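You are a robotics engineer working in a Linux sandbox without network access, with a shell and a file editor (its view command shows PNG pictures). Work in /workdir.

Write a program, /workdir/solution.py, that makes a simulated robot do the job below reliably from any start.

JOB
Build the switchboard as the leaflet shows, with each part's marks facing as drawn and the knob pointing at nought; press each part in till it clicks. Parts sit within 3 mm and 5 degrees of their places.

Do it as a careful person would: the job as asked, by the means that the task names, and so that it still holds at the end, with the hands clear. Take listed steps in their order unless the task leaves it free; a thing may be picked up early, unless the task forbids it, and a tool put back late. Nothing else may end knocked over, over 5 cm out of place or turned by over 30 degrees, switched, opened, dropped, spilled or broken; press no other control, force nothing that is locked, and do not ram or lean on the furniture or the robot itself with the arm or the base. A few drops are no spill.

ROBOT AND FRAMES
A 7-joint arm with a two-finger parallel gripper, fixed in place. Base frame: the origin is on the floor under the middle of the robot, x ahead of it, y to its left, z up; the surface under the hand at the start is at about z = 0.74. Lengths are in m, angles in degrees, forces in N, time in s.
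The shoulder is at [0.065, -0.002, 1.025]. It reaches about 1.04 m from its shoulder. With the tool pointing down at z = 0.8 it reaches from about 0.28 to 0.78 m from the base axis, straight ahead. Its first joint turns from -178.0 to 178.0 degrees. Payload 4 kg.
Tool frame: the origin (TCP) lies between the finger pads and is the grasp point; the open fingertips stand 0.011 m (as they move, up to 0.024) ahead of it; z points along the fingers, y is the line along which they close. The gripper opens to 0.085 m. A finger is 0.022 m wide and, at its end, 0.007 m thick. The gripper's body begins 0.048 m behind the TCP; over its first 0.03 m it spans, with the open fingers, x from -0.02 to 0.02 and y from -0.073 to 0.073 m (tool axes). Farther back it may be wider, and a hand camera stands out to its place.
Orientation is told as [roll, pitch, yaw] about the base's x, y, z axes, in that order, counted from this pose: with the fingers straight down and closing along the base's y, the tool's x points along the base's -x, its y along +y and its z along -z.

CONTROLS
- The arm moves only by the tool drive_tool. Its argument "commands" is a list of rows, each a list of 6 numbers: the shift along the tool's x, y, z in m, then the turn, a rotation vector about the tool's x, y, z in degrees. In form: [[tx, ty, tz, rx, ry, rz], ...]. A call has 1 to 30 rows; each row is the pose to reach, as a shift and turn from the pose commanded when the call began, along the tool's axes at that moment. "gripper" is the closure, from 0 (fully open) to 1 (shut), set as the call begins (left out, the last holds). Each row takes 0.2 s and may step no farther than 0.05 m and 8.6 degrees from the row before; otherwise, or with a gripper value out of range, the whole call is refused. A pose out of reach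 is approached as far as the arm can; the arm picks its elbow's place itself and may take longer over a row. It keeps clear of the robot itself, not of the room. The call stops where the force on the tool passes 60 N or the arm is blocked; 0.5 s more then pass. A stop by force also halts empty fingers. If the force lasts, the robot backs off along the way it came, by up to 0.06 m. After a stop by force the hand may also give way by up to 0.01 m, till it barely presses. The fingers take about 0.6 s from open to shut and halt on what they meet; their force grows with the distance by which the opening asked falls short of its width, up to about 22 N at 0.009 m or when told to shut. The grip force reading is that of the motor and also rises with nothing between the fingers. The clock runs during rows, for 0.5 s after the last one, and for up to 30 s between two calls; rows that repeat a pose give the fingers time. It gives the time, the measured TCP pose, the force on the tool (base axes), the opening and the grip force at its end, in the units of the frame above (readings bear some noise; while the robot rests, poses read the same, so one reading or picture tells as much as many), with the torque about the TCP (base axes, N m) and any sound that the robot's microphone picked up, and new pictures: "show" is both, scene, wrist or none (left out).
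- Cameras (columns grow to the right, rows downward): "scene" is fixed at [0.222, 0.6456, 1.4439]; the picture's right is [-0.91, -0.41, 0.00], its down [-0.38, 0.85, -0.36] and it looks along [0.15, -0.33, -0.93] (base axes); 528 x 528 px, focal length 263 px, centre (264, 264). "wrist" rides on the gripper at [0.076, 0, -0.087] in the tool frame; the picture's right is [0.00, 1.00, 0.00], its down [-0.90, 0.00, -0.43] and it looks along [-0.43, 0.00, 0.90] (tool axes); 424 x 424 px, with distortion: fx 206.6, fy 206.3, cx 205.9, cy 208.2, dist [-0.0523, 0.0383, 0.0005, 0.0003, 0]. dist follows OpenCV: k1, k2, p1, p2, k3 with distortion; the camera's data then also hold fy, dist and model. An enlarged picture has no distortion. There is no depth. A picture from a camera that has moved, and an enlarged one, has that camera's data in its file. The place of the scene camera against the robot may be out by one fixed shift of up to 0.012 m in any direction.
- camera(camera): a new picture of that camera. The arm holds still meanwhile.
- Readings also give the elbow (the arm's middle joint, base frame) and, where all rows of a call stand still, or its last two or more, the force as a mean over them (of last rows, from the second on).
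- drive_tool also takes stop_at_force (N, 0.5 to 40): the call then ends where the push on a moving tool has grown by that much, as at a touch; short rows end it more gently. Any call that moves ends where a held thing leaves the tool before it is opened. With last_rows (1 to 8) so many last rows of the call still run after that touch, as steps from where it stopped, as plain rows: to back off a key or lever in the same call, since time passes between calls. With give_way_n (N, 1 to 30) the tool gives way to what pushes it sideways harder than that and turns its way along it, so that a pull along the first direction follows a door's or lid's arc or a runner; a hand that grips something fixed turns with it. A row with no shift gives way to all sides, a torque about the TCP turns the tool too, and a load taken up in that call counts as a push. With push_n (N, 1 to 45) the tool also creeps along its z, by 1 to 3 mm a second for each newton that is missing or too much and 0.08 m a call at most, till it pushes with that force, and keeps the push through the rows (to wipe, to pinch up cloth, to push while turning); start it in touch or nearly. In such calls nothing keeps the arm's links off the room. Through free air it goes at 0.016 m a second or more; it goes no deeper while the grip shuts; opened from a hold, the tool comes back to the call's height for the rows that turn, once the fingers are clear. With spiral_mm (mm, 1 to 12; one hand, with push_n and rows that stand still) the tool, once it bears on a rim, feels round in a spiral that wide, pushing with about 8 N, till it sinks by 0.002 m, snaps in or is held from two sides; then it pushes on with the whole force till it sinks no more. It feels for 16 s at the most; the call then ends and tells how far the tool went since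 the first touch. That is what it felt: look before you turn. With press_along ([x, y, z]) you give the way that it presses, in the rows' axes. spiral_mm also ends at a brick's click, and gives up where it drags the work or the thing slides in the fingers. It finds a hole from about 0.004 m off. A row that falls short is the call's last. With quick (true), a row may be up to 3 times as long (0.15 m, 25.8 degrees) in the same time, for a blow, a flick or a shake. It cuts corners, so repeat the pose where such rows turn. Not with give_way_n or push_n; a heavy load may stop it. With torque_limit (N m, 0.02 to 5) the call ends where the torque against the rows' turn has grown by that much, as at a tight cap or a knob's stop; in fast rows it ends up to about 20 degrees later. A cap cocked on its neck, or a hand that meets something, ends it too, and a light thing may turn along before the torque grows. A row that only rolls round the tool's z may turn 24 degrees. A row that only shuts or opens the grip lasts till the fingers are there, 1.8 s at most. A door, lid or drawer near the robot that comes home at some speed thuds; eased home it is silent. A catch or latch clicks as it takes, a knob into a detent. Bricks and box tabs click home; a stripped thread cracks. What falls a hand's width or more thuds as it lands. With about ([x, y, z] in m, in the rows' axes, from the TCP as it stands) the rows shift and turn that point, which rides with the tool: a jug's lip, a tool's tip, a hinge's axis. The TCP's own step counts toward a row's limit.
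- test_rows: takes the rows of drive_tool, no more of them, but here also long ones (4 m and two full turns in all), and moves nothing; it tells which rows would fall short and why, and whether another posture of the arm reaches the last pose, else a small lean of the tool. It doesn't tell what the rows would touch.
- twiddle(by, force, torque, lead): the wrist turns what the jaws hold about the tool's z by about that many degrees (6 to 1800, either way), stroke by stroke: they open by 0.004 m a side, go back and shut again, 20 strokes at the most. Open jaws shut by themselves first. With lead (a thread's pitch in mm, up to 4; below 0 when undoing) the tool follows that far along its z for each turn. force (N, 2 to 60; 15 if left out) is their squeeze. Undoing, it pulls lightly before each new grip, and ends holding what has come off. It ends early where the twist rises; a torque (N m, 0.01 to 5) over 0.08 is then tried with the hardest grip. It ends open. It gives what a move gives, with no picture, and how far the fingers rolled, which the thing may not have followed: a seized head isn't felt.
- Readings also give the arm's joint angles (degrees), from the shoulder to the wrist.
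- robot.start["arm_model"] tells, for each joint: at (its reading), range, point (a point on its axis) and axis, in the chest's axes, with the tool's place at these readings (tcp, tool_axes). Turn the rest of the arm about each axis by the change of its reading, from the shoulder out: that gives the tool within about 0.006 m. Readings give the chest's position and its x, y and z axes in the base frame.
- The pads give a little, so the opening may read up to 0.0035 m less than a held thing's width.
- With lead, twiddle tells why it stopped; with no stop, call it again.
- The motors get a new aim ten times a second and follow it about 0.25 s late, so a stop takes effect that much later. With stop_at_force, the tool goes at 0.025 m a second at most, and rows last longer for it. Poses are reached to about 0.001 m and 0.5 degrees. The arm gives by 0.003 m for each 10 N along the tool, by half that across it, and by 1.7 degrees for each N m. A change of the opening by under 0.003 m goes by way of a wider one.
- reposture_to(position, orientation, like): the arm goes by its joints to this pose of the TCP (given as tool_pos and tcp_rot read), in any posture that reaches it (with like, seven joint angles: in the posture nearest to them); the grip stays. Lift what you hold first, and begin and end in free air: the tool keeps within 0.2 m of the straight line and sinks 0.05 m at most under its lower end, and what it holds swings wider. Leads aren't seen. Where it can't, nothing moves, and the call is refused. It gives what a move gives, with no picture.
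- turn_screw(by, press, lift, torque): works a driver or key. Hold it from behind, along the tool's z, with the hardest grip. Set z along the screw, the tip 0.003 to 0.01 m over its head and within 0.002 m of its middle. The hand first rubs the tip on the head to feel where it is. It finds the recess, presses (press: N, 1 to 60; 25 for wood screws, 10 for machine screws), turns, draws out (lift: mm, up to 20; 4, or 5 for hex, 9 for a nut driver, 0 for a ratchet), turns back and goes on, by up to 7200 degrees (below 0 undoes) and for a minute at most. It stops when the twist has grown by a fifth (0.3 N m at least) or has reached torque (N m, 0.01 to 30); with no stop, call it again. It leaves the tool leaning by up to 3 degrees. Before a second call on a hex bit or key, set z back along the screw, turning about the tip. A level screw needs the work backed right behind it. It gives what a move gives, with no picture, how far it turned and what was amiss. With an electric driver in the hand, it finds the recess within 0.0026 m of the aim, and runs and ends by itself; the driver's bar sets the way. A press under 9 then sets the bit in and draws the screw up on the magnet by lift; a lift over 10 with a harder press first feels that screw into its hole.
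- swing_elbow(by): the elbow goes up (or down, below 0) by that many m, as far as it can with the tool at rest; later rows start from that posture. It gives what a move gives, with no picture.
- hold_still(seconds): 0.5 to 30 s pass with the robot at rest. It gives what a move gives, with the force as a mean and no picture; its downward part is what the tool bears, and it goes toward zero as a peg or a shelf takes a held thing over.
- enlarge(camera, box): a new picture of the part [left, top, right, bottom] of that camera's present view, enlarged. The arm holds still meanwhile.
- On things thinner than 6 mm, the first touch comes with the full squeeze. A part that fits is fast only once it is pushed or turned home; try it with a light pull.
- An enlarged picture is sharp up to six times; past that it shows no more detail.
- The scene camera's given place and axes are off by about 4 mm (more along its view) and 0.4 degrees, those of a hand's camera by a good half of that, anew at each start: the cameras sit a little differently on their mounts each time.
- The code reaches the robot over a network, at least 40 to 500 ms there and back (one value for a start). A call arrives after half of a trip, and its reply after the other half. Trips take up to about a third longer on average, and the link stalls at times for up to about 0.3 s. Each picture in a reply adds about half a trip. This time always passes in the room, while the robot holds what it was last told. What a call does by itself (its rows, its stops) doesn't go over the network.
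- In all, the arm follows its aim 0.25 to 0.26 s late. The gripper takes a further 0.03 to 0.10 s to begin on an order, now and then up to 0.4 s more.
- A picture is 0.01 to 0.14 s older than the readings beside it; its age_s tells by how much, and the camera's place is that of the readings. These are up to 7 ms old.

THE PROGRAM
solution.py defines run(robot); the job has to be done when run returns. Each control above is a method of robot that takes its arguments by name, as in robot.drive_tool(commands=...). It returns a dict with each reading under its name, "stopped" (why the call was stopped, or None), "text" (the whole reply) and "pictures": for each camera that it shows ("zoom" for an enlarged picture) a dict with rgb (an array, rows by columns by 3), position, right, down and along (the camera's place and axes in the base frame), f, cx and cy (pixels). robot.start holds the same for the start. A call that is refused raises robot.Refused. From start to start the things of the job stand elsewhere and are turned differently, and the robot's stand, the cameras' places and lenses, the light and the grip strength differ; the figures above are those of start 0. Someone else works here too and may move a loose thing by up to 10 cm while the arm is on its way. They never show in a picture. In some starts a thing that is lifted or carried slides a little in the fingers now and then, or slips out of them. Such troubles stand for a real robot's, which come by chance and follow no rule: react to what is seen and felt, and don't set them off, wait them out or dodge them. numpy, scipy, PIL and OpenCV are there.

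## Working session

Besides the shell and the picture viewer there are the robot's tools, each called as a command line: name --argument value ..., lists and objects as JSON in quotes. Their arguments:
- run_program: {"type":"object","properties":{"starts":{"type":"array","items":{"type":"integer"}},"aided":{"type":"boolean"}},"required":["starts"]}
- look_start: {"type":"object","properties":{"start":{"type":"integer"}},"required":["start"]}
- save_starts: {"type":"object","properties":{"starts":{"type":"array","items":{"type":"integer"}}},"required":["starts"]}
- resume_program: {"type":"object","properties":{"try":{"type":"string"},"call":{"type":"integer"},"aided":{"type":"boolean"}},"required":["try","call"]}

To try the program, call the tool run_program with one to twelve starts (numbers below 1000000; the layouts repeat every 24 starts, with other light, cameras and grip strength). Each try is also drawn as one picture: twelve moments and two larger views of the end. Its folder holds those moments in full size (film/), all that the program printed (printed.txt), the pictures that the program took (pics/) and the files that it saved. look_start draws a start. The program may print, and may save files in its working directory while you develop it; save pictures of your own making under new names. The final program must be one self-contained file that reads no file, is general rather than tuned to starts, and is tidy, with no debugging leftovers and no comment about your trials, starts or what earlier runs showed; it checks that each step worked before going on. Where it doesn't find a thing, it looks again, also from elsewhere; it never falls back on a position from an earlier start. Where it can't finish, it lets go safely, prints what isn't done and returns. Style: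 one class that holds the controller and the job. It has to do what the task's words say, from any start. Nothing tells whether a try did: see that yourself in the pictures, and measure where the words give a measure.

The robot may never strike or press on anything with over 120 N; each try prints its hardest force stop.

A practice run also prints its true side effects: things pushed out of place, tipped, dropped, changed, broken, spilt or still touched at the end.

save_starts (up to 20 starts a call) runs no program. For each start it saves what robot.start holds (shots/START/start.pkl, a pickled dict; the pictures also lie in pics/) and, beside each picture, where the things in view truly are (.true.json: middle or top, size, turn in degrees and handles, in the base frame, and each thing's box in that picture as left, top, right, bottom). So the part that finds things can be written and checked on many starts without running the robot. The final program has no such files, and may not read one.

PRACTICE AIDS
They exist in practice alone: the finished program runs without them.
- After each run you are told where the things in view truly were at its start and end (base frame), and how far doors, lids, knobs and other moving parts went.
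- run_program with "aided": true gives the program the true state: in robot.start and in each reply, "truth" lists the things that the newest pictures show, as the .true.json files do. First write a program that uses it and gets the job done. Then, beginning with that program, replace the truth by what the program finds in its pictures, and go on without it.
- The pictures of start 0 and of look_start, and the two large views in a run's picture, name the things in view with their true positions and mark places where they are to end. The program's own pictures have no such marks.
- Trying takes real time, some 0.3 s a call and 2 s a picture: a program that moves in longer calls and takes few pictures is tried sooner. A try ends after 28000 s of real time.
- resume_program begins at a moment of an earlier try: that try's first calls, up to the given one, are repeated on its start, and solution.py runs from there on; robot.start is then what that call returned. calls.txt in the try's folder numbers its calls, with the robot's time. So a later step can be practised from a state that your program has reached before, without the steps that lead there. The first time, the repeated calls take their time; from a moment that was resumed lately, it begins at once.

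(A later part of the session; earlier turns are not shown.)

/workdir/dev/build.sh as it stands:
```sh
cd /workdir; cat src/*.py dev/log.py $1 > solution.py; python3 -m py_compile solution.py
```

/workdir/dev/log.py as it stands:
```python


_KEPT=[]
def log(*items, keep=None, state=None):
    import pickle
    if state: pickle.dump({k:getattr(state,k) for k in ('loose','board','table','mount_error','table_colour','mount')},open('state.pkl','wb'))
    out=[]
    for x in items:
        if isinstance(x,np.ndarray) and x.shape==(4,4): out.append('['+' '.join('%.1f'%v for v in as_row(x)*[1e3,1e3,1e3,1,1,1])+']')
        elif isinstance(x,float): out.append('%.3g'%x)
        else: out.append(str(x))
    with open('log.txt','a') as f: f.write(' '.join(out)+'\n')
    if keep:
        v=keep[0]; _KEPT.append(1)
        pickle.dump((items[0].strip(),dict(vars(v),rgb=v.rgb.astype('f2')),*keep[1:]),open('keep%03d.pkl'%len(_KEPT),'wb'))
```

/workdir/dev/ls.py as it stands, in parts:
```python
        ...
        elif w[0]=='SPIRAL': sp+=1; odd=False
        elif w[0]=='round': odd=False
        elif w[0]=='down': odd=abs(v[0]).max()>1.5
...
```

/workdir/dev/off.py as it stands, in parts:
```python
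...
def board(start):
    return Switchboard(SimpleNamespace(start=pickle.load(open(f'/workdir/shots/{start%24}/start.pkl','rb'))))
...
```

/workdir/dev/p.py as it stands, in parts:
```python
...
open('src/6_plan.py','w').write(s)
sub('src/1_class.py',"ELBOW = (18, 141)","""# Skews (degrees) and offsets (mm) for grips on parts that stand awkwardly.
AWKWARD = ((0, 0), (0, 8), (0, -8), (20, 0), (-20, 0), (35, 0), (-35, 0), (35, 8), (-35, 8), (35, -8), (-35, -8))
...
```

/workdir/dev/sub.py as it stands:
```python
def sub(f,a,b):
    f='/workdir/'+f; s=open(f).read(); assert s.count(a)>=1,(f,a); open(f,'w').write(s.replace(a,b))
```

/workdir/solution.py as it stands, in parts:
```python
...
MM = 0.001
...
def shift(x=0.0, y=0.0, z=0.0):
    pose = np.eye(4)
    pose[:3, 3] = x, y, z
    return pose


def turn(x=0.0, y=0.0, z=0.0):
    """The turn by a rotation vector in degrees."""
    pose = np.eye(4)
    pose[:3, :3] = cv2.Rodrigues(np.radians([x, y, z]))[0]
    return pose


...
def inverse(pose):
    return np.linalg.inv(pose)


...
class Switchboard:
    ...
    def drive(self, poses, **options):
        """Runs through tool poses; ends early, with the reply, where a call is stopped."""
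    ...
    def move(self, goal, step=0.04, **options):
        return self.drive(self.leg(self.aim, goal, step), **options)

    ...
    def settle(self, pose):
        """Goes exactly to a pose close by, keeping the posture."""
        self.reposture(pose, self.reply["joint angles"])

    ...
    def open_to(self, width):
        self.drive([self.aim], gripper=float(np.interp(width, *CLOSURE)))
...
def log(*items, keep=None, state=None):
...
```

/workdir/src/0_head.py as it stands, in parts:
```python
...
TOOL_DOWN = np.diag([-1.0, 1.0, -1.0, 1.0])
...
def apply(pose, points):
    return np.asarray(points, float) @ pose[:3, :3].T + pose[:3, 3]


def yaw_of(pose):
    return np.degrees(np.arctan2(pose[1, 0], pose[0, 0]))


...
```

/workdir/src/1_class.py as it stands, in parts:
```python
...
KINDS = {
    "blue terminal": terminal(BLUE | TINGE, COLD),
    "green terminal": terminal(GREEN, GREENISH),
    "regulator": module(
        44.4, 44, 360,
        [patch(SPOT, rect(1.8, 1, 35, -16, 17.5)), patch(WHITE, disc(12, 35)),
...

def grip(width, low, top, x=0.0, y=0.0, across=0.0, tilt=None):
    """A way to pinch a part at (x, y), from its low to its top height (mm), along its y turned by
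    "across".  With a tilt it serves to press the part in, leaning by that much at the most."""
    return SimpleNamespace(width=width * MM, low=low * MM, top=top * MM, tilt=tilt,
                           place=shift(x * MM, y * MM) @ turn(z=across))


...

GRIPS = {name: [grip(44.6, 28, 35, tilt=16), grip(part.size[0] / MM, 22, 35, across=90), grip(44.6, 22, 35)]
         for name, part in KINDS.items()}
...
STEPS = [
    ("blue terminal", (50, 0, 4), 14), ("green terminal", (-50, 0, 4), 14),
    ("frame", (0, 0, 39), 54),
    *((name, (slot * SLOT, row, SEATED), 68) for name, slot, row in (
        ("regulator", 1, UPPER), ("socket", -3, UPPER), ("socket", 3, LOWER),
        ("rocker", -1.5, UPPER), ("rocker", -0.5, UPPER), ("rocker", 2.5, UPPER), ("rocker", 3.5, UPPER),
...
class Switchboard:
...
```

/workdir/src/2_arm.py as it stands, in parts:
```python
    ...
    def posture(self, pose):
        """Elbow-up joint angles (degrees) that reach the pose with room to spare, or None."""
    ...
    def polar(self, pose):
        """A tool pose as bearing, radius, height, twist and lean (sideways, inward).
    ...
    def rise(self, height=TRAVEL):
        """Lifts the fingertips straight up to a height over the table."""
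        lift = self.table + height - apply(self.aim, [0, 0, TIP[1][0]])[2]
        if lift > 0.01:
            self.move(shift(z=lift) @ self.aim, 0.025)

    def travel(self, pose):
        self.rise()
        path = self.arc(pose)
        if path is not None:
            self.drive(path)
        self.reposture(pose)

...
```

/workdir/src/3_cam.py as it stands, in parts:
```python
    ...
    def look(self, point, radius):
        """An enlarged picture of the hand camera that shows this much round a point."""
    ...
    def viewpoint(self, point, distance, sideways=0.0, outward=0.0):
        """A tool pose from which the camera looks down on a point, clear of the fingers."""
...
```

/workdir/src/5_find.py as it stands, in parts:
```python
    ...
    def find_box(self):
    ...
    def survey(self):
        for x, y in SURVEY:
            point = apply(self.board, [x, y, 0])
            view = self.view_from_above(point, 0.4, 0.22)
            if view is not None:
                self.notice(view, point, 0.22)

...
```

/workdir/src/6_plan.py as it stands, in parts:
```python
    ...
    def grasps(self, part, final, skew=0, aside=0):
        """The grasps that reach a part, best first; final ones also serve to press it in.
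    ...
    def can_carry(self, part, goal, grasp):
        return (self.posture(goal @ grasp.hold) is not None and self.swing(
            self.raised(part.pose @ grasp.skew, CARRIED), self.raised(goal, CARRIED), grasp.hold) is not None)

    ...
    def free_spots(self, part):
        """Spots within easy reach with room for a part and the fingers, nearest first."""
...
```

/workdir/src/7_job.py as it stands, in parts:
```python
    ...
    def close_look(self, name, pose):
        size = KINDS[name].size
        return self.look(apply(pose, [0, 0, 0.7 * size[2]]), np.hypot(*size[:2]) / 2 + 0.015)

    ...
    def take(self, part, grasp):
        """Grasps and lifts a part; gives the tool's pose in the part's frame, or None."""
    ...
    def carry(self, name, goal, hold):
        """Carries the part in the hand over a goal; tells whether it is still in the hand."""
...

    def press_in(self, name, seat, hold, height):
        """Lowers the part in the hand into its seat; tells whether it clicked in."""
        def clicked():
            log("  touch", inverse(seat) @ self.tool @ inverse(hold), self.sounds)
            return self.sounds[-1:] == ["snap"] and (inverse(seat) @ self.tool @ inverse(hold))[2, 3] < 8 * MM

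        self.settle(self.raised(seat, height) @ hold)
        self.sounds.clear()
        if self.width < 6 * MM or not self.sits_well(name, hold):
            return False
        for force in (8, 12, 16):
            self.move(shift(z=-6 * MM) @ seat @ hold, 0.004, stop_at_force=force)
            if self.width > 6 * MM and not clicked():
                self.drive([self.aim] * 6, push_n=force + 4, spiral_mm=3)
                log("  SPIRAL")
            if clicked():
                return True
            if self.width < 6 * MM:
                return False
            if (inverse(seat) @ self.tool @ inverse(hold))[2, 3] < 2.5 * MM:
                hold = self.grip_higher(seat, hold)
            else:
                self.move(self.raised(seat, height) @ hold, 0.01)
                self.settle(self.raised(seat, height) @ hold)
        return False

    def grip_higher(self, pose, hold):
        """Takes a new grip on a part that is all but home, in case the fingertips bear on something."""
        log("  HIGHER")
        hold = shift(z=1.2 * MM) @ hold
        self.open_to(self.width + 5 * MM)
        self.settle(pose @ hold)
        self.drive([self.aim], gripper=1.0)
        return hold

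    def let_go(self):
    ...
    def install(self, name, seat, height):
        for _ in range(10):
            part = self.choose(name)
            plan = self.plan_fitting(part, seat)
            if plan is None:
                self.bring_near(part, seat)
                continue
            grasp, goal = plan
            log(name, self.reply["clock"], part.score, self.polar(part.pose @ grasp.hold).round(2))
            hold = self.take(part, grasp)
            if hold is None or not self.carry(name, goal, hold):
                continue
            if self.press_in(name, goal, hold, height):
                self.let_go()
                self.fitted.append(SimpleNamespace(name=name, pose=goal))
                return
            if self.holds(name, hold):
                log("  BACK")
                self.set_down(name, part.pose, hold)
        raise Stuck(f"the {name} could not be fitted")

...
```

View /workdir/dev/a.png

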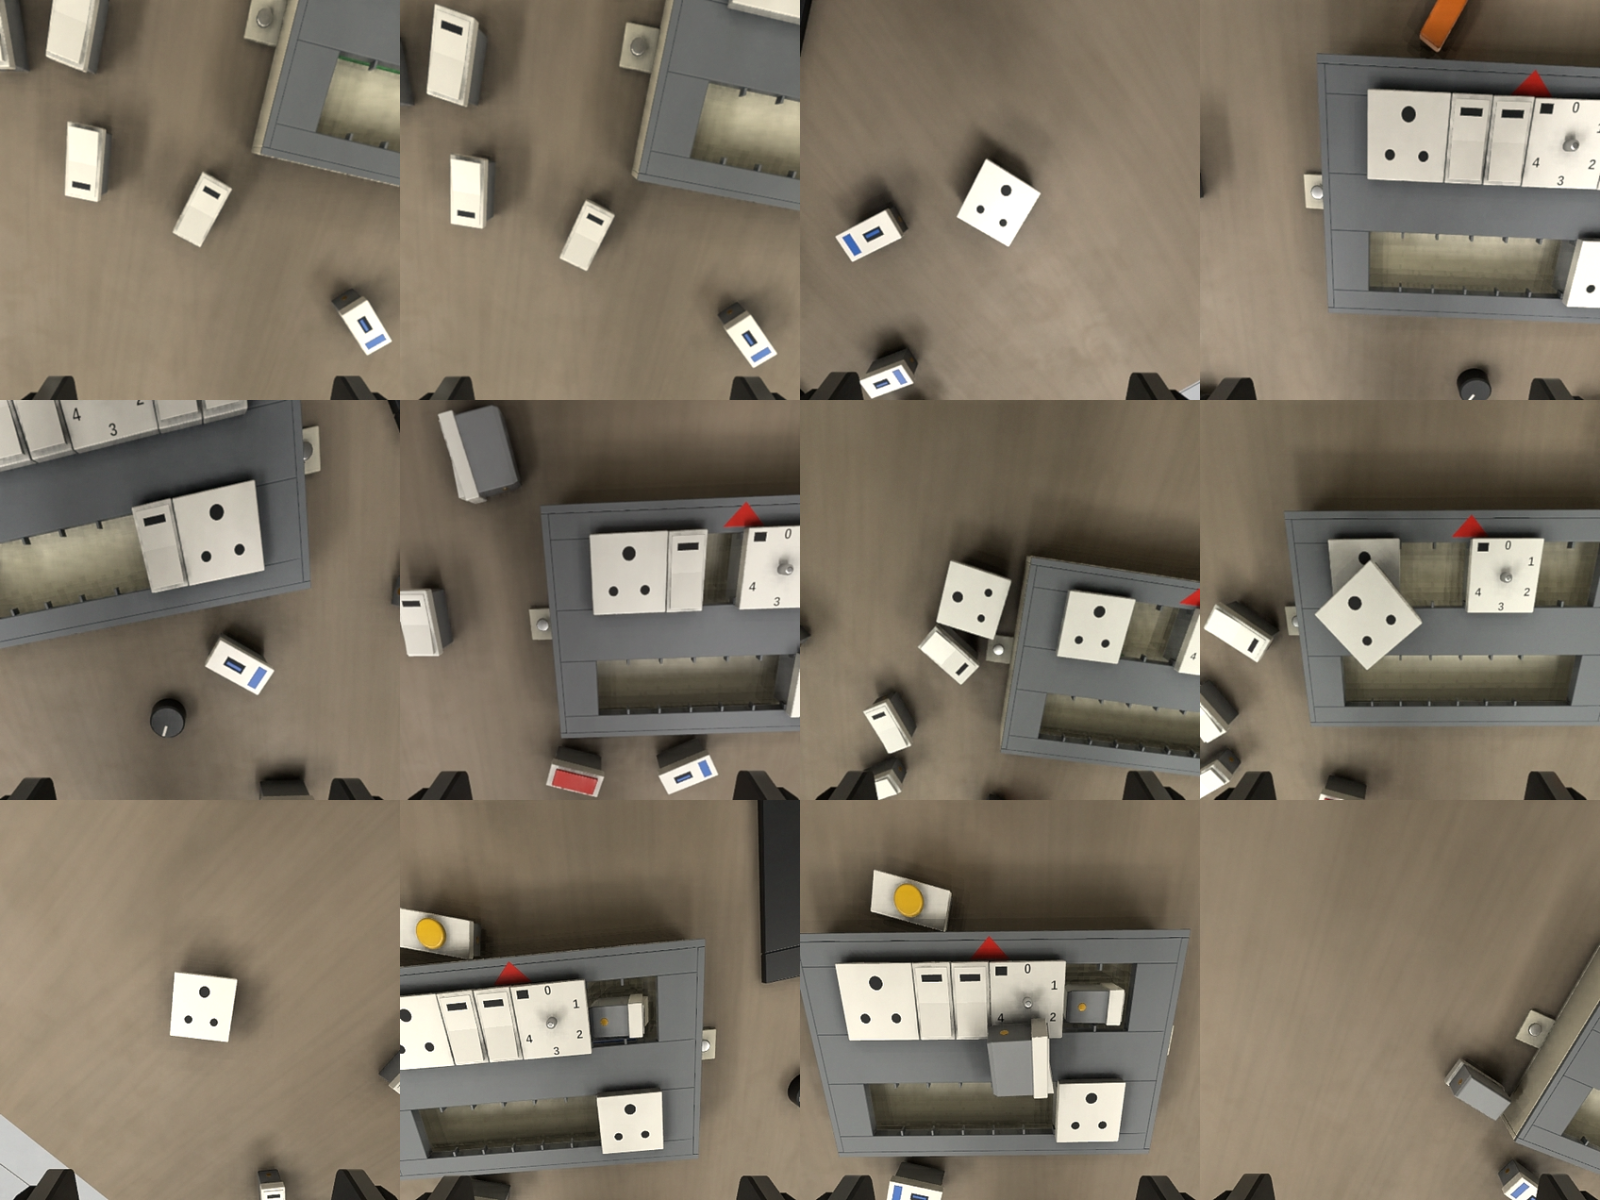

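```bash
cd /workdir && cp solution.py dev/sol_023.py && cp -r src dev/src_023 && cat dev/sub.py && python3 - <<'E'
import sys; sys.path.insert(0,'dev')
from sub import sub
sub('src/1_class.py','''def grip(width, low, top, x=0.0, y=0.0, across=0.0, tilt=None):
    """A way to pinch a part at (x, y), from its low to its top height (mm), along its y turned by
    "across".  With a tilt it serves to press the part in, leaning by that much at the most."""
    return SimpleNamespace(width=width * MM, low=low * MM, top=top * MM, tilt=tilt,
                           place=shift(x * MM, y * MM) @ turn(z=across))''','''def grip(width, low, top, x=0.0, y=0.0, across=0.0, tilt=None, short=0.0):
    """A way to pinch a part at (x, y), from its low to its top height (mm), along its y turned by
    "across".  With a tilt it serves to put the part in, leaning by that much at the most; the
    fingertips may then meet the board with the part so far short of its seat."""
    return SimpleNamespace(width=width * MM, low=low * MM, top=top * MM, tilt=tilt, short=short * MM,
                           place=shift(x * MM, y * MM) @ turn(z=across))''')
sub('src/1_class.py','[grip(44.6, 28, 35, tilt=16), grip(part.size[0] / MM, 22, 35, across=90), grip(44.6, 22, 35)]','[grip(44.6, 16, 35, tilt=16, short=9.4), grip(part.size[0] / MM, 16, 35, across=90),\n                grip(44.6, 16, 35)]')
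sub('src/7_job.py','def press_in(self, name, seat, hold, height):','def press_in(self, name, seat, hold, height, short):')
sub('src/7_job.py','''            return self.sounds[-1:] == ["snap"] and (inverse(seat) @ self.tool @ inverse(hold))[2, 3] < 8 * MM
''','''            return self.sounds[-1:] == ["snap"] and left() < short + 8 * MM

        def left():
            return (inverse(seat) @ self.tool @ inverse(hold))[2, 3]
''')
sub('src/7_job.py','''        for force in (8, 12, 16):
            self.move(shift(z=-6 * MM) @ seat @ hold, 0.004, stop_at_force=force)
            if self.width > 6 * MM and not clicked():''','''        for force in (8, 8, 12, 16):
            self.move(shift(z=-6 * MM) @ seat @ hold, 0.004, stop_at_force=force)
            if self.width > 6 * MM and not clicked() and (not short or left() > short + 2.5 * MM):''')
sub('src/7_job.py','''            if (inverse(seat) @ self.tool @ inverse(hold))[2, 3] < 2.5 * MM:
                hold = self.grip_higher(seat, hold)
''','''            if left() < short + 2.5 * MM:
                hold, short = self.grip_higher(seat, shift(z=short + (5 if short else 1.2) * MM) @ hold), 0
''')
sub('src/7_job.py','''        hold = shift(z=1.2 * MM) @ hold
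        self.open_to(self.width + 5 * MM)
        self.settle(pose @ hold)
        self.drive([self.aim], gripper=1.0)
''','''        self.open_to(self.width + 5 * MM)
        self.settle(pose @ hold)
        log("  round", keep=(self.close_look("rocker", pose), "rocker", pose))
        self.drive([self.aim], gripper=1.0)
''')
sub('src/7_job.py','self.press_in(name, goal, hold, height)','self.press_in(name, goal, hold, height, grasp.way.short)')
E
sh dev/build.sh
```

```text
def sub(f,a,b):
    f='/workdir/'+f; s=open(f).read(); assert s.count(a)>=1,(f,a); open(f,'w').write(s.replace(a,b))
```

run_program --starts '[39,40,49,56]'

```text
start 39: the program ran to its end; ended at 759 s after 468 calls; force stops 0; side effects: none; picture: runs/024_start39/film.png
truly, at the start (base frame, m): green earth terminal middle [0.397, -0.239, 0.748], turned -95.0 degrees; blue neutral terminal middle [0.505, -0.242, 0.748], turned -53.0 degrees; grid frame middle [0.764, 0.23, 0.745], turned -97.0 degrees; socket module middle [0.57, 0.44, 0.757], turned -123.0 degrees; rocker switch middle [0.605, 0.238, 0.759], turned -79.0 degrees; rocker switch middle [0.615, 0.189, 0.759], turned -97.0 degrees; fan regulator middle [0.497, 0.027, 0.762], turned -63.0 degrees; rocker switch middle [0.526, 0.096, 0.759], turned -106.0 degrees; rocker switch middle [0.36, 0.12, 0.759], turned 59.0 degrees; fuse module middle [0.585, 0.316, 0.757], turned 140.0 degrees; red indicator middle [0.817, -0.067, 0.759], turned -7.0 degrees; bell push middle [0.771, 0.012, 0.76], turned -47.0 degrees; usb module middle [0.649, -0.349, 0.757], turned 14.0 degrees; usb module middle [0.464, -0.051, 0.757], turned -42.0 degrees; rocker switch middle [0.541, 0.177, 0.759], turned 90.0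 degrees; socket module middle [0.549, -0.334, 0.757], turned 55.0 degrees
truly, at the end (base frame, m): grid frame middle [0.645, -0.05, 0.784], turned -90.0 degrees; socket module middle [0.682, 0.017, 0.781], turned -90.0 degrees; rocker switch middle [0.608, -0.084, 0.783], turned -90.0 degrees; rocker switch middle [0.683, -0.129, 0.783], turned -90.0 degrees; fan regulator middle [0.683, -0.073, 0.786], turned -90.0 degrees; rocker switch middle [0.682, -0.039, 0.783], turned -90.0 degrees; rocker switch middle [0.682, -0.016, 0.783], turned -90.0 degrees; fuse module middle [0.607, 0.028, 0.781], turned 90.0 degrees; red indicator middle [0.607, 0.006, 0.782], turned -90.0 degrees; bell push middle [0.607, -0.017, 0.783], turned -90.0 degrees; usb module middle [0.607, -0.039, 0.781], turned -90.0 degrees; usb module middle [0.607, -0.062, 0.781], turned -90.0 degrees; rocker switch middle [0.683, -0.106, 0.783], turned -90.0 degrees; socket module middle [0.608, -0.118, 0.781], turned -90.0 degrees; regulator knob middle [0.683, -0.073, 0.807], turned -91.0 degrees; fuse carrier middle [0.608, 0.028, 0.797], turned 90.0 degrees

start 40: the program ran to its end; ended at 946 s after 577 calls; force stops 0; side effects: none; picture: runs/024_start40/film.png
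truly, at the start (base frame, m): green earth terminal middle [0.601, -0.328, 0.748], turned 114.0 degrees; blue neutral terminal middle [0.478, 0.028, 0.748], turned 165.0 degrees; grid frame middle [0.813, 0.226, 0.745], turned -93.0 degrees; socket module middle [0.542, 0.137, 0.757], turned -37.0 degrees; rocker switch middle [0.65, 0.238, 0.759], turned -93.0 degrees; rocker switch middle [0.645, 0.184, 0.759], turned -92.0 degrees; fan regulator middle [0.547, 0.426, 0.762], turned 54.0 degrees; rocker switch middle [0.617, 0.131, 0.759], turned -116.0 degrees; rocker switch middle [0.499, 0.247, 0.759], turned 39.0 degrees; fuse module middle [0.446, 0.204, 0.757], turned -179.0 degrees; red indicator middle [0.839, -0.122, 0.759], turned -143.0 degrees; bell push middle [0.387, -0.142, 0.76], turned -9.0 degrees; usb module middle [0.444, -0.173, 0.757], turned -15.0 degrees; usb module middle [0.545, -0.26, 0.757], turned 167.0 degrees; rocker switch middle [0.321, 0.051, 0.759], turned 34.0 degrees; socket module middle [0.502, -0.351, 0.757], turned -159.0 degrees
truly, at the end (base frame, m): grid frame middle [0.645, -0.05, 0.784], turned -90.0 degrees; socket module middle [0.607, -0.118, 0.781], turned -90.0 degrees; rocker switch middle [0.682, -0.129, 0.783], turned -89.0 degrees; rocker switch middle [0.683, -0.039, 0.783], turned -90.0 degrees; fan regulator middle [0.682, -0.073, 0.786], turned -90.0 degrees; rocker switch middle [0.682, -0.107, 0.783], turned -90.0 degrees; rocker switch middle [0.683, -0.017, 0.783], turned -90.0 degrees; fuse module middle [0.608, 0.029, 0.781], turned 90.0 degrees; red indicator middle [0.608, 0.006, 0.782], turned -90.0 degrees; bell push middle [0.608, -0.016, 0.783], turned 90.0 degrees; usb module middle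 [0.607, -0.061, 0.781], turned -90.0 degrees; usb module middle [0.608, -0.039, 0.781], turned -90.0 degrees; rocker switch middle [0.607, -0.084, 0.783], turned -90.0 degrees; socket module middle [0.683, 0.017, 0.781], turned -90.0 degrees; regulator knob middle [0.682, -0.073, 0.807], turned -90.0 degrees; fuse carrier middle [0.607, 0.029, 0.797], turned 90.0 degrees

start 49: the program ran to its end; ended at 858 s after 531 calls; force stops 0; side effects: none; picture: runs/024_start49/film.png
truly, at the start (base frame, m): green earth terminal middle [0.534, -0.344, 0.748], turned 173.0 degrees; blue neutral terminal middle [0.666, -0.242, 0.748], turned -117.0 degrees; grid frame middle [0.77, 0.205, 0.745], turned -96.0 degrees; socket module middle [0.434, 0.321, 0.757], turned 17.0 degrees; rocker switch middle [0.641, 0.261, 0.759], turned -43.0 degrees; rocker switch middle [0.571, 0.166, 0.759], turned -60.0 degrees; fan regulator middle [0.545, 0.33, 0.762], turned -94.0 degrees; rocker switch middle [0.643, 0.115, 0.759], turned 136.0 degrees; rocker switch middle [0.398, 0.156, 0.759], turned 107.0 degrees; fuse module middle [0.632, 0.364, 0.757], turned 14.0 degrees; red indicator middle [0.473, 0.053, 0.759], turned 161.0 degrees; bell push middle [0.615, -0.231, 0.76], turned -165.0 degrees; usb module middle [0.628, -0.313, 0.757], turned 176.0 degrees; usb module middle [0.464, -0.257, 0.757], turned 35.0 degrees; rocker switch middle [0.503, 0.178, 0.759], turned 31.0 degrees; socket module middle [0.854, -0.069, 0.757], turned 4.0 degrees
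truly, at the end (base frame, m): grid frame middle [0.645, -0.05, 0.784], turned -90.0 degrees; socket module middle [0.683, 0.017, 0.781], turned -90.0 degrees; rocker switch middle [0.607, -0.084, 0.783], turned -90.0 degrees; rocker switch middle [0.682, -0.106, 0.783], turned -90.0 degrees; fan regulator middle [0.682, -0.073, 0.786], turned -90.0 degrees; rocker switch middle [0.682, -0.129, 0.783], turned -90.0 degrees; rocker switch middle [0.683, -0.016, 0.783], turned -90.0 degrees; fuse module middle [0.608, 0.029, 0.781], turned -90.0 degrees; red indicator middle [0.608, 0.006, 0.782], turned 90.0 degrees; bell push middle [0.608, -0.016, 0.783], turned -90.0 degrees; usb module middle [0.608, -0.039, 0.781], turned -90.0 degrees; usb module middle [0.607, -0.061, 0.781], turned -90.0 degrees; rocker switch middle [0.683, -0.039, 0.783], turned -90.0 degrees; socket module middle [0.607, -0.117, 0.781], turned -90.0 degrees; regulator knob middle [0.682, -0.073, 0.807], turned -89.0 degrees; fuse carrier middle [0.608, 0.029, 0.797], turned 90.0 degrees

start 56: the program ran to its end; ended at 1074 s after 568 calls; force stops 0; side effects: none; picture: runs/024_start56/film.png
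truly, at the start (base frame, m): green earth terminal middle [0.54, -0.112, 0.748], turned -65.0 degrees; blue neutral terminal middle [0.779, -0.103, 0.748], turned -68.0 degrees; grid frame middle [0.767, 0.249, 0.745], turned 88.0 degrees; socket module middle [0.446, 0.428, 0.757], turned -49.0 degrees; rocker switch middle [0.541, 0.273, 0.759], turned 104.0 degrees; rocker switch middle [0.626, 0.231, 0.759], turned -99.0 degrees; fan regulator middle [0.672, 0.448, 0.762], turned 100.0 degrees; rocker switch middle [0.604, 0.164, 0.759], turned 77.0 degrees; rocker switch middle [0.373, 0.246, 0.759], turned -35.0 degrees; fuse module middle [0.381, -0.004, 0.757], turned 0.0 degrees; red indicator middle [0.456, -0.316, 0.759], turned 69.0 degrees; bell push middle [0.738, 0.047, 0.76], turned 166.0 degrees; usb module middle [0.521, 0.069, 0.757], turned 164.0 degrees; usb module middle [0.843, 0.007, 0.757], turned 101.0 degrees; rocker switch middle [0.367, 0.165, 0.759], turned 48.0 degrees; socket module middle [0.593, -0.301, 0.757], turned -33.0 degrees
truly, at the end (base frame, m): green earth terminal middle [0.645, 0.05, 0.752], turned -90.0 degrees; grid frame middle [0.645, 0.0, 0.784], turned -90.0 degrees; socket module middle [0.682, 0.068, 0.781], turned -90.0 degrees; rocker switch middle [0.683, -0.056, 0.783], turned -90.0 degrees; rocker switch middle [0.608, -0.034, 0.783], turned -90.0 degrees; fan regulator middle [0.683, -0.022, 0.786], turned -90.0 degrees; rocker switch middle [0.683, -0.079, 0.783], turned -90.0 degrees; rocker switch middle [0.682, 0.011, 0.783], turned -90.0 degrees; fuse module middle [0.381, -0.004, 0.757], turned 0.0 degrees; red indicator middle [0.456, -0.316, 0.759], turned 69.0 degrees; bell push middle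 [0.842, 0.21, 0.751], turned 169.0 degrees; usb module middle [0.608, -0.011, 0.781], turned -90.0 degrees; usb module middle [0.607, 0.011, 0.781], turned -90.0 degrees; rocker switch middle [0.682, 0.034, 0.783], turned -90.0 degrees; socket module middle [0.608, -0.068, 0.781], turned -90.0 degrees; regulator knob middle [0.599, -0.218, 0.748], turned 30.0 degrees
the bell push was not found
```

```bash
cd /workdir && sed -i "s/        elif w\[0\]=='round': odd=False/        elif w[0] in('round','HIGHER'): odd=False/" dev/ls.py && python3 dev/ls.py runs/024_* | cut -c1-150; sed -n 14,40p runs/024_start39/log.txt | cut -c1-120
```

```text
== runs/024_start39
box [645.1 -50.4 739.9 -0.0 -0.0 -90.2
  weak [('socket', 0.61)] 19
   frame 173 0.754 | pre [0.5 -0.2 0.0 0.0 0.0 -0.0] 0.598
   socket 238 0.985 | touch [-0.6 -0.7 -1.3 -0.1 -0.0 0.0] ['snap']
   socket 238 0.985 | touch [-0.6 -0.7 -1.3 -0.1 -0.0 0.0] ['snap']
   socket 238 0.985 | DOUBT socket 0.614
   rocker 312 0.914 | hand [0.0 0.4 0.5 -0.0 -0.0 -3.5] 0.667
   rocker 414 1 | grip [0.5 0.1 1.8 0.0 -0.2 0.1] 0.0002
   usb 477 0.694 | touch [0.0 -0.1 -1.5 -0.1 0.1 -0.2] ['snap']
   usb 477 0.694 | touch [0.0 -0.1 -1.5 -0.1 0.1 -0.2] ['snap']
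   usb 507 1 | touch [0.0 0.1 -1.6 0.0 0.0 -0.1] ['snap']
   usb 507 1 | touch [0.0 0.1 -1.6 0.0 0.0 -0.1] ['snap']
   bell push 538 | touch [0.5 0.0 -1.4 -0.2 -0.4 0.1] ['snap']
   bell push 538 | touch [0.5 0.0 -1.4 -0.2 -0.4 0.1] ['snap']
   fuse module 611 | touch [0.5 0.9 -1.5 0.4 -0.2 0.1] ['snap']
   fuse module 611 | touch [0.5 0.9 -1.5 0.4 -0.2 0.1] ['snap']
 stage [  0.77 -50.77 -15.49 -12.65] cover 0 0.032
   cover 729 0.765 | DONE
  picks 19 spirals 2
== runs/024_start40
box [645.0 -50.4 740.1 0.0 0.0 -89.7
  weak [('rocker', 0.64), ('socket', 0.61), ('blue t', 0.57), ('frame', 0.6), ('fuse c', 0.55)] 19
    | DOUBT blue terminal 0.574
   green terminal 158 | DOUBT frame 0.601
 stage [  0.72 -12.96  -0.9   -3.9 ] frame 0 0.0285
   regulator 257 1 | hand [0.0 0.6 -4.0 -0.0 0.0 0.0] 0.964
   socket 324 0.657 | hand [0.0 0.9 -5.8 -0.0 -0.0 0.4] 0.932
   rocker 426 0.965 | touch [0.4 -0.5 -1.4 -0.1 -0.1 0.2] ['snap']
   rocker 426 0.965 | touch [0.4 -0.5 -1.4 -0.1 -0.1 0.2] ['snap']
   rocker 454 1 | DOUBT rocker 0.645
 stage [  0.79  46.27  17.34 -16.59] indicator 0 0.0446
   indicator 676 1 | touch [0.2 -0.5 -1.5 -0.1 0.1 -0.1] ['snap']
   indicator 676 1 | touch [0.2 -0.5 -1.5 -0.1 0.1 -0.1] ['snap']
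   fuse module 706 | touch [-0.0 0.6 -1.4 0.1 0.1 0.1] ['snap']
   fuse module 706 | touch [-0.0 0.6 -1.4 0.1 0.1 0.1] ['snap']
   fuse module 706 | SURVEY fuse carrier
   fuse module 706 | DOUBT fuse carrier 0.524
 stage [ 0.69 -9.7   0.    0.  ] fuse carrier 20 0.014
 stage [ 0.67 46.53  0.    0.  ] cover 0 0.032
   cover 916 0.757 | DONE
  picks 19 spirals 3
== runs/024_start49
box [645.0 -50.1 739.7 0.0 0.0 -89.9
  weak [('blue t', 0.61), ('knob', 0.61)] 19
    | DOUBT blue terminal 0.611
   frame 177 0.83 | MISS stopped in row 5: the held thing left the tool; the commanded pose is now the measured one -0.000 -0.000 -0.001 -0.155 0.000 
   frame 177 0.83 | LOST frame 195 [-254.6 125.0 85.3 0.2 -0.0 -5.7] ['snap']
   frame 203 0.808 | MISS stopped in row 12: the held thing left the tool; the commanded pose is now the measured one 0.007 0.006 0.000 -0.061 0.100 0
   frame 203 0.808 | LOST frame 229 [-8.1 6.6 87.2 0.0 0.2 -0.2] ['snap']
 stage [  0.79   9.15   3.18 -19.75] socket 0 0.0446
   rocker 434 0.985 | touch [-0.1 -0.1 -1.5 0.0 -0.2 0.2] ['snap']
   rocker 434 0.985 | touch [-0.1 -0.1 -1.5 0.0 -0.2 0.2] ['snap']
   rocker 484 1 | touch [0.1 -0.2 -1.3 0.0 -0.2 0.1] ['snap']
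   rocker 484 1 | touch [0.1 -0.2 -1.3 0.0 -0.2 0.1] ['snap']
   rocker 511 0.988 | hand [0.0 -0.0 -4.9 0.0 0.0 -0.0] 0.892
   rocker 540 0.978 | touch [0.1 0.0 -1.3 0.0 0.0 -0.1] ['snap']
   rocker 540 0.978 | touch [0.1 0.0 -1.3 0.0 0.0 -0.1] ['snap']
   usb 603 0.761 | touch [0.2 0.3 -1.3 0.4 -0.1 0.0] ['snap']
   usb 603 0.761 | touch [0.2 0.3 -1.3 0.4 -0.1 0.0] ['snap']
   usb 603 0.761 | DOUBT bell push 0.569
   fuse carrier 728 | hand [0.0 0.0 5.7 0.0 -0.0 -0.3] 0.5
   fuse carrier 728 | DOUBT knob 0.606
 stage [ 0.72 19.86  1.36 -3.76] cover 0 0.032
    stage [-17.28   0.72  | DOUBT cover 0.613
   cover 829 0.588 | DONE
  picks 21 spirals 2
== runs/024_start56
    | MISS None -0.114 0.046 0.061 -0.319 0.054 -109.713 out of reach, approached as far as the arm can: row 14 (row 14: joint 6, 7 at its end (1 is a
box [645.2 0.4 740.2 0.0 0.0 -89.7
  weak [('bell p', 0.58), ('socket', 0.63)] 19
   green terminal 174 | hand [0.0 -1.3 2.4 -0.0 0.0 0.2] 0.658
 stage [  0.75 -13.12  -2.72 -11.69] frame 0 0.0285
 stage [  0.76 -25.57  -5.18 -10.82] regulator 0 0.0444
   socket 357 0.776 | DOUBT socket 0.627
   socket 410 1 | touch [0.1 -0.2 -1.4 0.1 -0.2 0.1] ['snap']
   socket 410 1 | touch [0.1 -0.2 -1.4 0.1 -0.2 0.1] ['snap']
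   rocker 441 1 | hand [-0.0 -0.5 1.4 -0.0 -0.0 -2.8] 0.714
   rocker 441 1 | touch [0.4 -0.2 -1.5 -0.1 0.1 0.1] ['snap']
   rocker 441 1 | touch [0.4 -0.2 -1.5 -0.1 0.1 0.1] ['snap']
   rocker 520 0.969 | hand [0.0 0.5 -4.1 -0.0 0.0 0.2] 0.75
   rocker 630 0.895 | hand [0.0 -0.5 -0.1 0.0 -0.0 3.4] 0.694
   rocker 630 0.895 | touch [0.1 -0.2 -1.3 0.0 0.1 -0.1] ['snap']
   rocker 630 0.895 | touch [0.1 -0.2 -1.3 0.0 0.1 -0.1] ['snap']
   usb 668 1 | touch [-0.2 -0.1 -1.3 0.1 0.0 -0.0] ['snap']
   usb 668 1 | touch [-0.2 -0.1 -1.3 0.1 0.0 -0.0] ['snap']
 stage [  0.78  11.07   3.07 -15.7 ] usb 0 0.022
    stage [  0.46   0.78  | down [-1.1 -0.3 2.2 0.0 -0.1 0.3]
   usb 742 1 | touch [-0.4 0.1 -1.3 0.2 0.1 0.1] ['snap']
   usb 742 1 | touch [-0.4 0.1 -1.3 0.2 0.1 0.1] ['snap']
   usb 742 1 | SURVEY bell push
   usb 742 1 | DOUBT bell push 0.502
 stage [  0.69 -17.64   0.     0.  ] bell push 0 0.0446
    stage [  3.83   0.69  | STOP the held thing left the tool; the commanded pose is now the measured one
    stage [  3.83   0.69  | down [0.3 0.6 -5.9 -0.1 -0.3 0.0]
    stage [  3.83   0.69  | SURVEY bell push
    stage [  3.83   0.69  | SURVEY bell push
    stage [  3.83   0.69  | SURVEY bell push
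  picks 13 spirals 2
  touch [-0.7 0.1 0.2 0.1 0.0 0.1] ['snap']
frame 173 0.754 [17.77  0.74  0.77 65.22 14.53 -6.71]
  pre [0.5 -0.2 0.0 0.0 0.0 -0.0] 0.598
  grip [-0.2 -0.6 0.2 -0.3 0.1 -0.0] 0
  hand [-0.0 -0.5 0.2 -0.0 0.3 0.3] 0.868
  touch [0.1 -0.3 0.1 -0.2 -0.0 0.1] ['snap']
  touch [0.1 -0.3 0.1 -0.2 -0.0 0.1] ['snap']
regulator 204 0.969 [  3.58   0.44   0.78 -66.32   0.     0.  ]
  pre [-0.5 0.1 0.0 0.0 0.0 -0.0] 1
  grip [-0.2 -0.2 -0.2 0.1 0.0 0.2] 0.0001
  hand [0.0 0.7 -0.9 -0.0 0.0 -0.5] 1
  touch [-0.2 0.4 10.2 -0.1 -0.0 0.0] []
  touch [-0.2 0.4 10.2 -0.1 -0.0 0.0] []
  HIGHER
  round
  touch [-0.1 0.0 -0.5 0.0 -0.1 0.1] ['snap']
  touch [-0.1 0.0 -0.5 0.0 -0.1 0.1] ['snap']
socket 238 0.985 [40.77  0.67  0.78 16.37  0.    0.  ]
  pre [-0.3 -0.3 0.0 0.0 0.0 0.0] 1
  grip [0.1 0.3 -0.0 0.1 0.0 0.1] 0.0003
  hand [0.0 -0.4 0.2 0.0 0.0 -0.2] 0.839
  touch [-0.5 -0.5 10.2 0.0 0.1 -0.3] []
  touch [-0.5 -0.5 10.2 0.0 0.1 -0.3] []
  HIGHER
  round
  touch [-0.6 -0.7 -1.3 -0.1 -0.0 0.0] ['snap']
  touch [-0.6 -0.7 -1.3 -0.1 -0.0 0.0] ['snap']
```

```bash
cd /workdir
cat > dev/e_drop.py <<'E'

import pickle, json
def run(robot):
    import os
    st=int(os.getcwd().split('start')[-1]); rng=np.random.default_rng(st)
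    K,drops={
     60:(0,'blue terminal:B,green terminal:T,fuse carrier:T,knob:T,rocker:T,socket:T,usb:T,frame:P,cover:P'),
     61:(0,'green terminal:B,blue terminal:T,fuse carrier:T,knob:T,bell push:T,regulator:T,indicator:T,fuse module:T,frame:E'),
     62:(3,'regulator:W,rocker:W,rocker:B,usb:W,socket:T,rocker:T,knob:T,fuse carrier:T'),
     63:(6,'rocker:W,rocker:B,usb:W,bell push:B,indicator:T,fuse module:T,knob:T'),
     64:(4,'socket:W,socket:B,rocker:W,rocker:W,usb:T,usb:T,fuse carrier:T'),
     65:(10,'rocker:B,usb:W,usb:B,indicator:W,bell push:T,fuse carrier:B,knob:B,cover:E'),
    }[st]
    s=Switchboard(robot); s.find_box(); s.survey()
    for name,place,height in STEPS[:K]: s.install(name,s.board@shift(*MM*np.array(place)),height*MM)
    fallen=[]; xs=list(rng.permutation([-0.07,0,0.07]))+[0.035,-0.035]
    for n,item in enumerate(drops.split(',')):
        name,where=item.split(':')
        c=[p for p in s.loose if p.name==name]
        if not c: continue
        part=min(c,key=lambda p:s.polar(p.pose@TOOL_DOWN)[1])
        if where=='T':
            spots=s.free_spots(part); spot=spots[rng.integers(len(spots))]
        elif where=='P': spot=min([p for p in s.loose if p is not part],key=lambda p:np.linalg.norm(p.pose[:3,3]-part.pose[:3,3])+5*max(0,s.polar(p.pose@TOOL_DOWN)[1]-0.62)).pose[:3,3]
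        elif where=='E': spot=apply(s.board,[rng.uniform(-.03,.03),-0.095,0])
        else: spot=apply(s.board,[xs.pop(0),rng.uniform(-.05,.05) if where=='B' else -0.0375+rng.uniform(-.012,.012),0])
        plan=None
        for grasp in s.grasps(part,False)[:6]:
            for _ in range(20):
                goal=shift(*spot)@turn(z=yaw_of(s.board)+rng.uniform(-25,25)+180*rng.integers(2) if where in 'WE' else rng.uniform(0,360))
                if s.can_carry(part,goal,grasp): plan=grasp,goal; break
            if plan: break
        if not plan: continue
        hold=s.take(part,grasp)
        if hold is None or not s.carry(name,goal,hold): continue
        if where=='T':
            for _ in range(20):
                a=rng.uniform(0,7); t=shift(*s.aim[:3,3]+[0,0,0.01])@turn(*rng.uniform(20,50)*np.array([np.cos(a),np.sin(a),0]))@shift(*-s.aim[:3,3])@s.aim
                if s.posture(t) is not None and (t@s.mount)[2,3]>s.table+0.1: s.move(t); break
        s.open_to(0.085); s.rise(0.16)
        views=[]; point=spot+[0,0,0.02]; big=KINDS[name].size[0]>0.1; truth=None
        for lean in ((0,0),(28,4),(-28,4),(0,30)):
            tool=s.viewpoint(point,0.4 if big else 0.3,*lean)
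            if tool is None: continue
            s.travel(tool)
            orig=s.robot.enlarge; box=[]
            class R:
                def __getattr__(self,k): return getattr(robot,k)
                def enlarge(self,**k): r=orig(**k); box.append(r.get('truth')); return r
            s.robot=R(); v=s.look(point,0.25 if big else 0.16); s.robot=robot
            truth=truth or box[0]
            views.append(dict(vars(v),rgb=v.rgb.astype('f2')))
        pickle.dump(dict(name=name,where=where,point=point,views=views,truth=truth,fallen=list(fallen),**{k:getattr(s,k) for k in ('loose','fitted','board','table','mount_error','table_colour','mount')}),open('drop%02d.pkl'%n,'wb'))
        fallen.append(name)
E
sh dev/build.sh dev/e_drop.py
```

```text
(no output)
```

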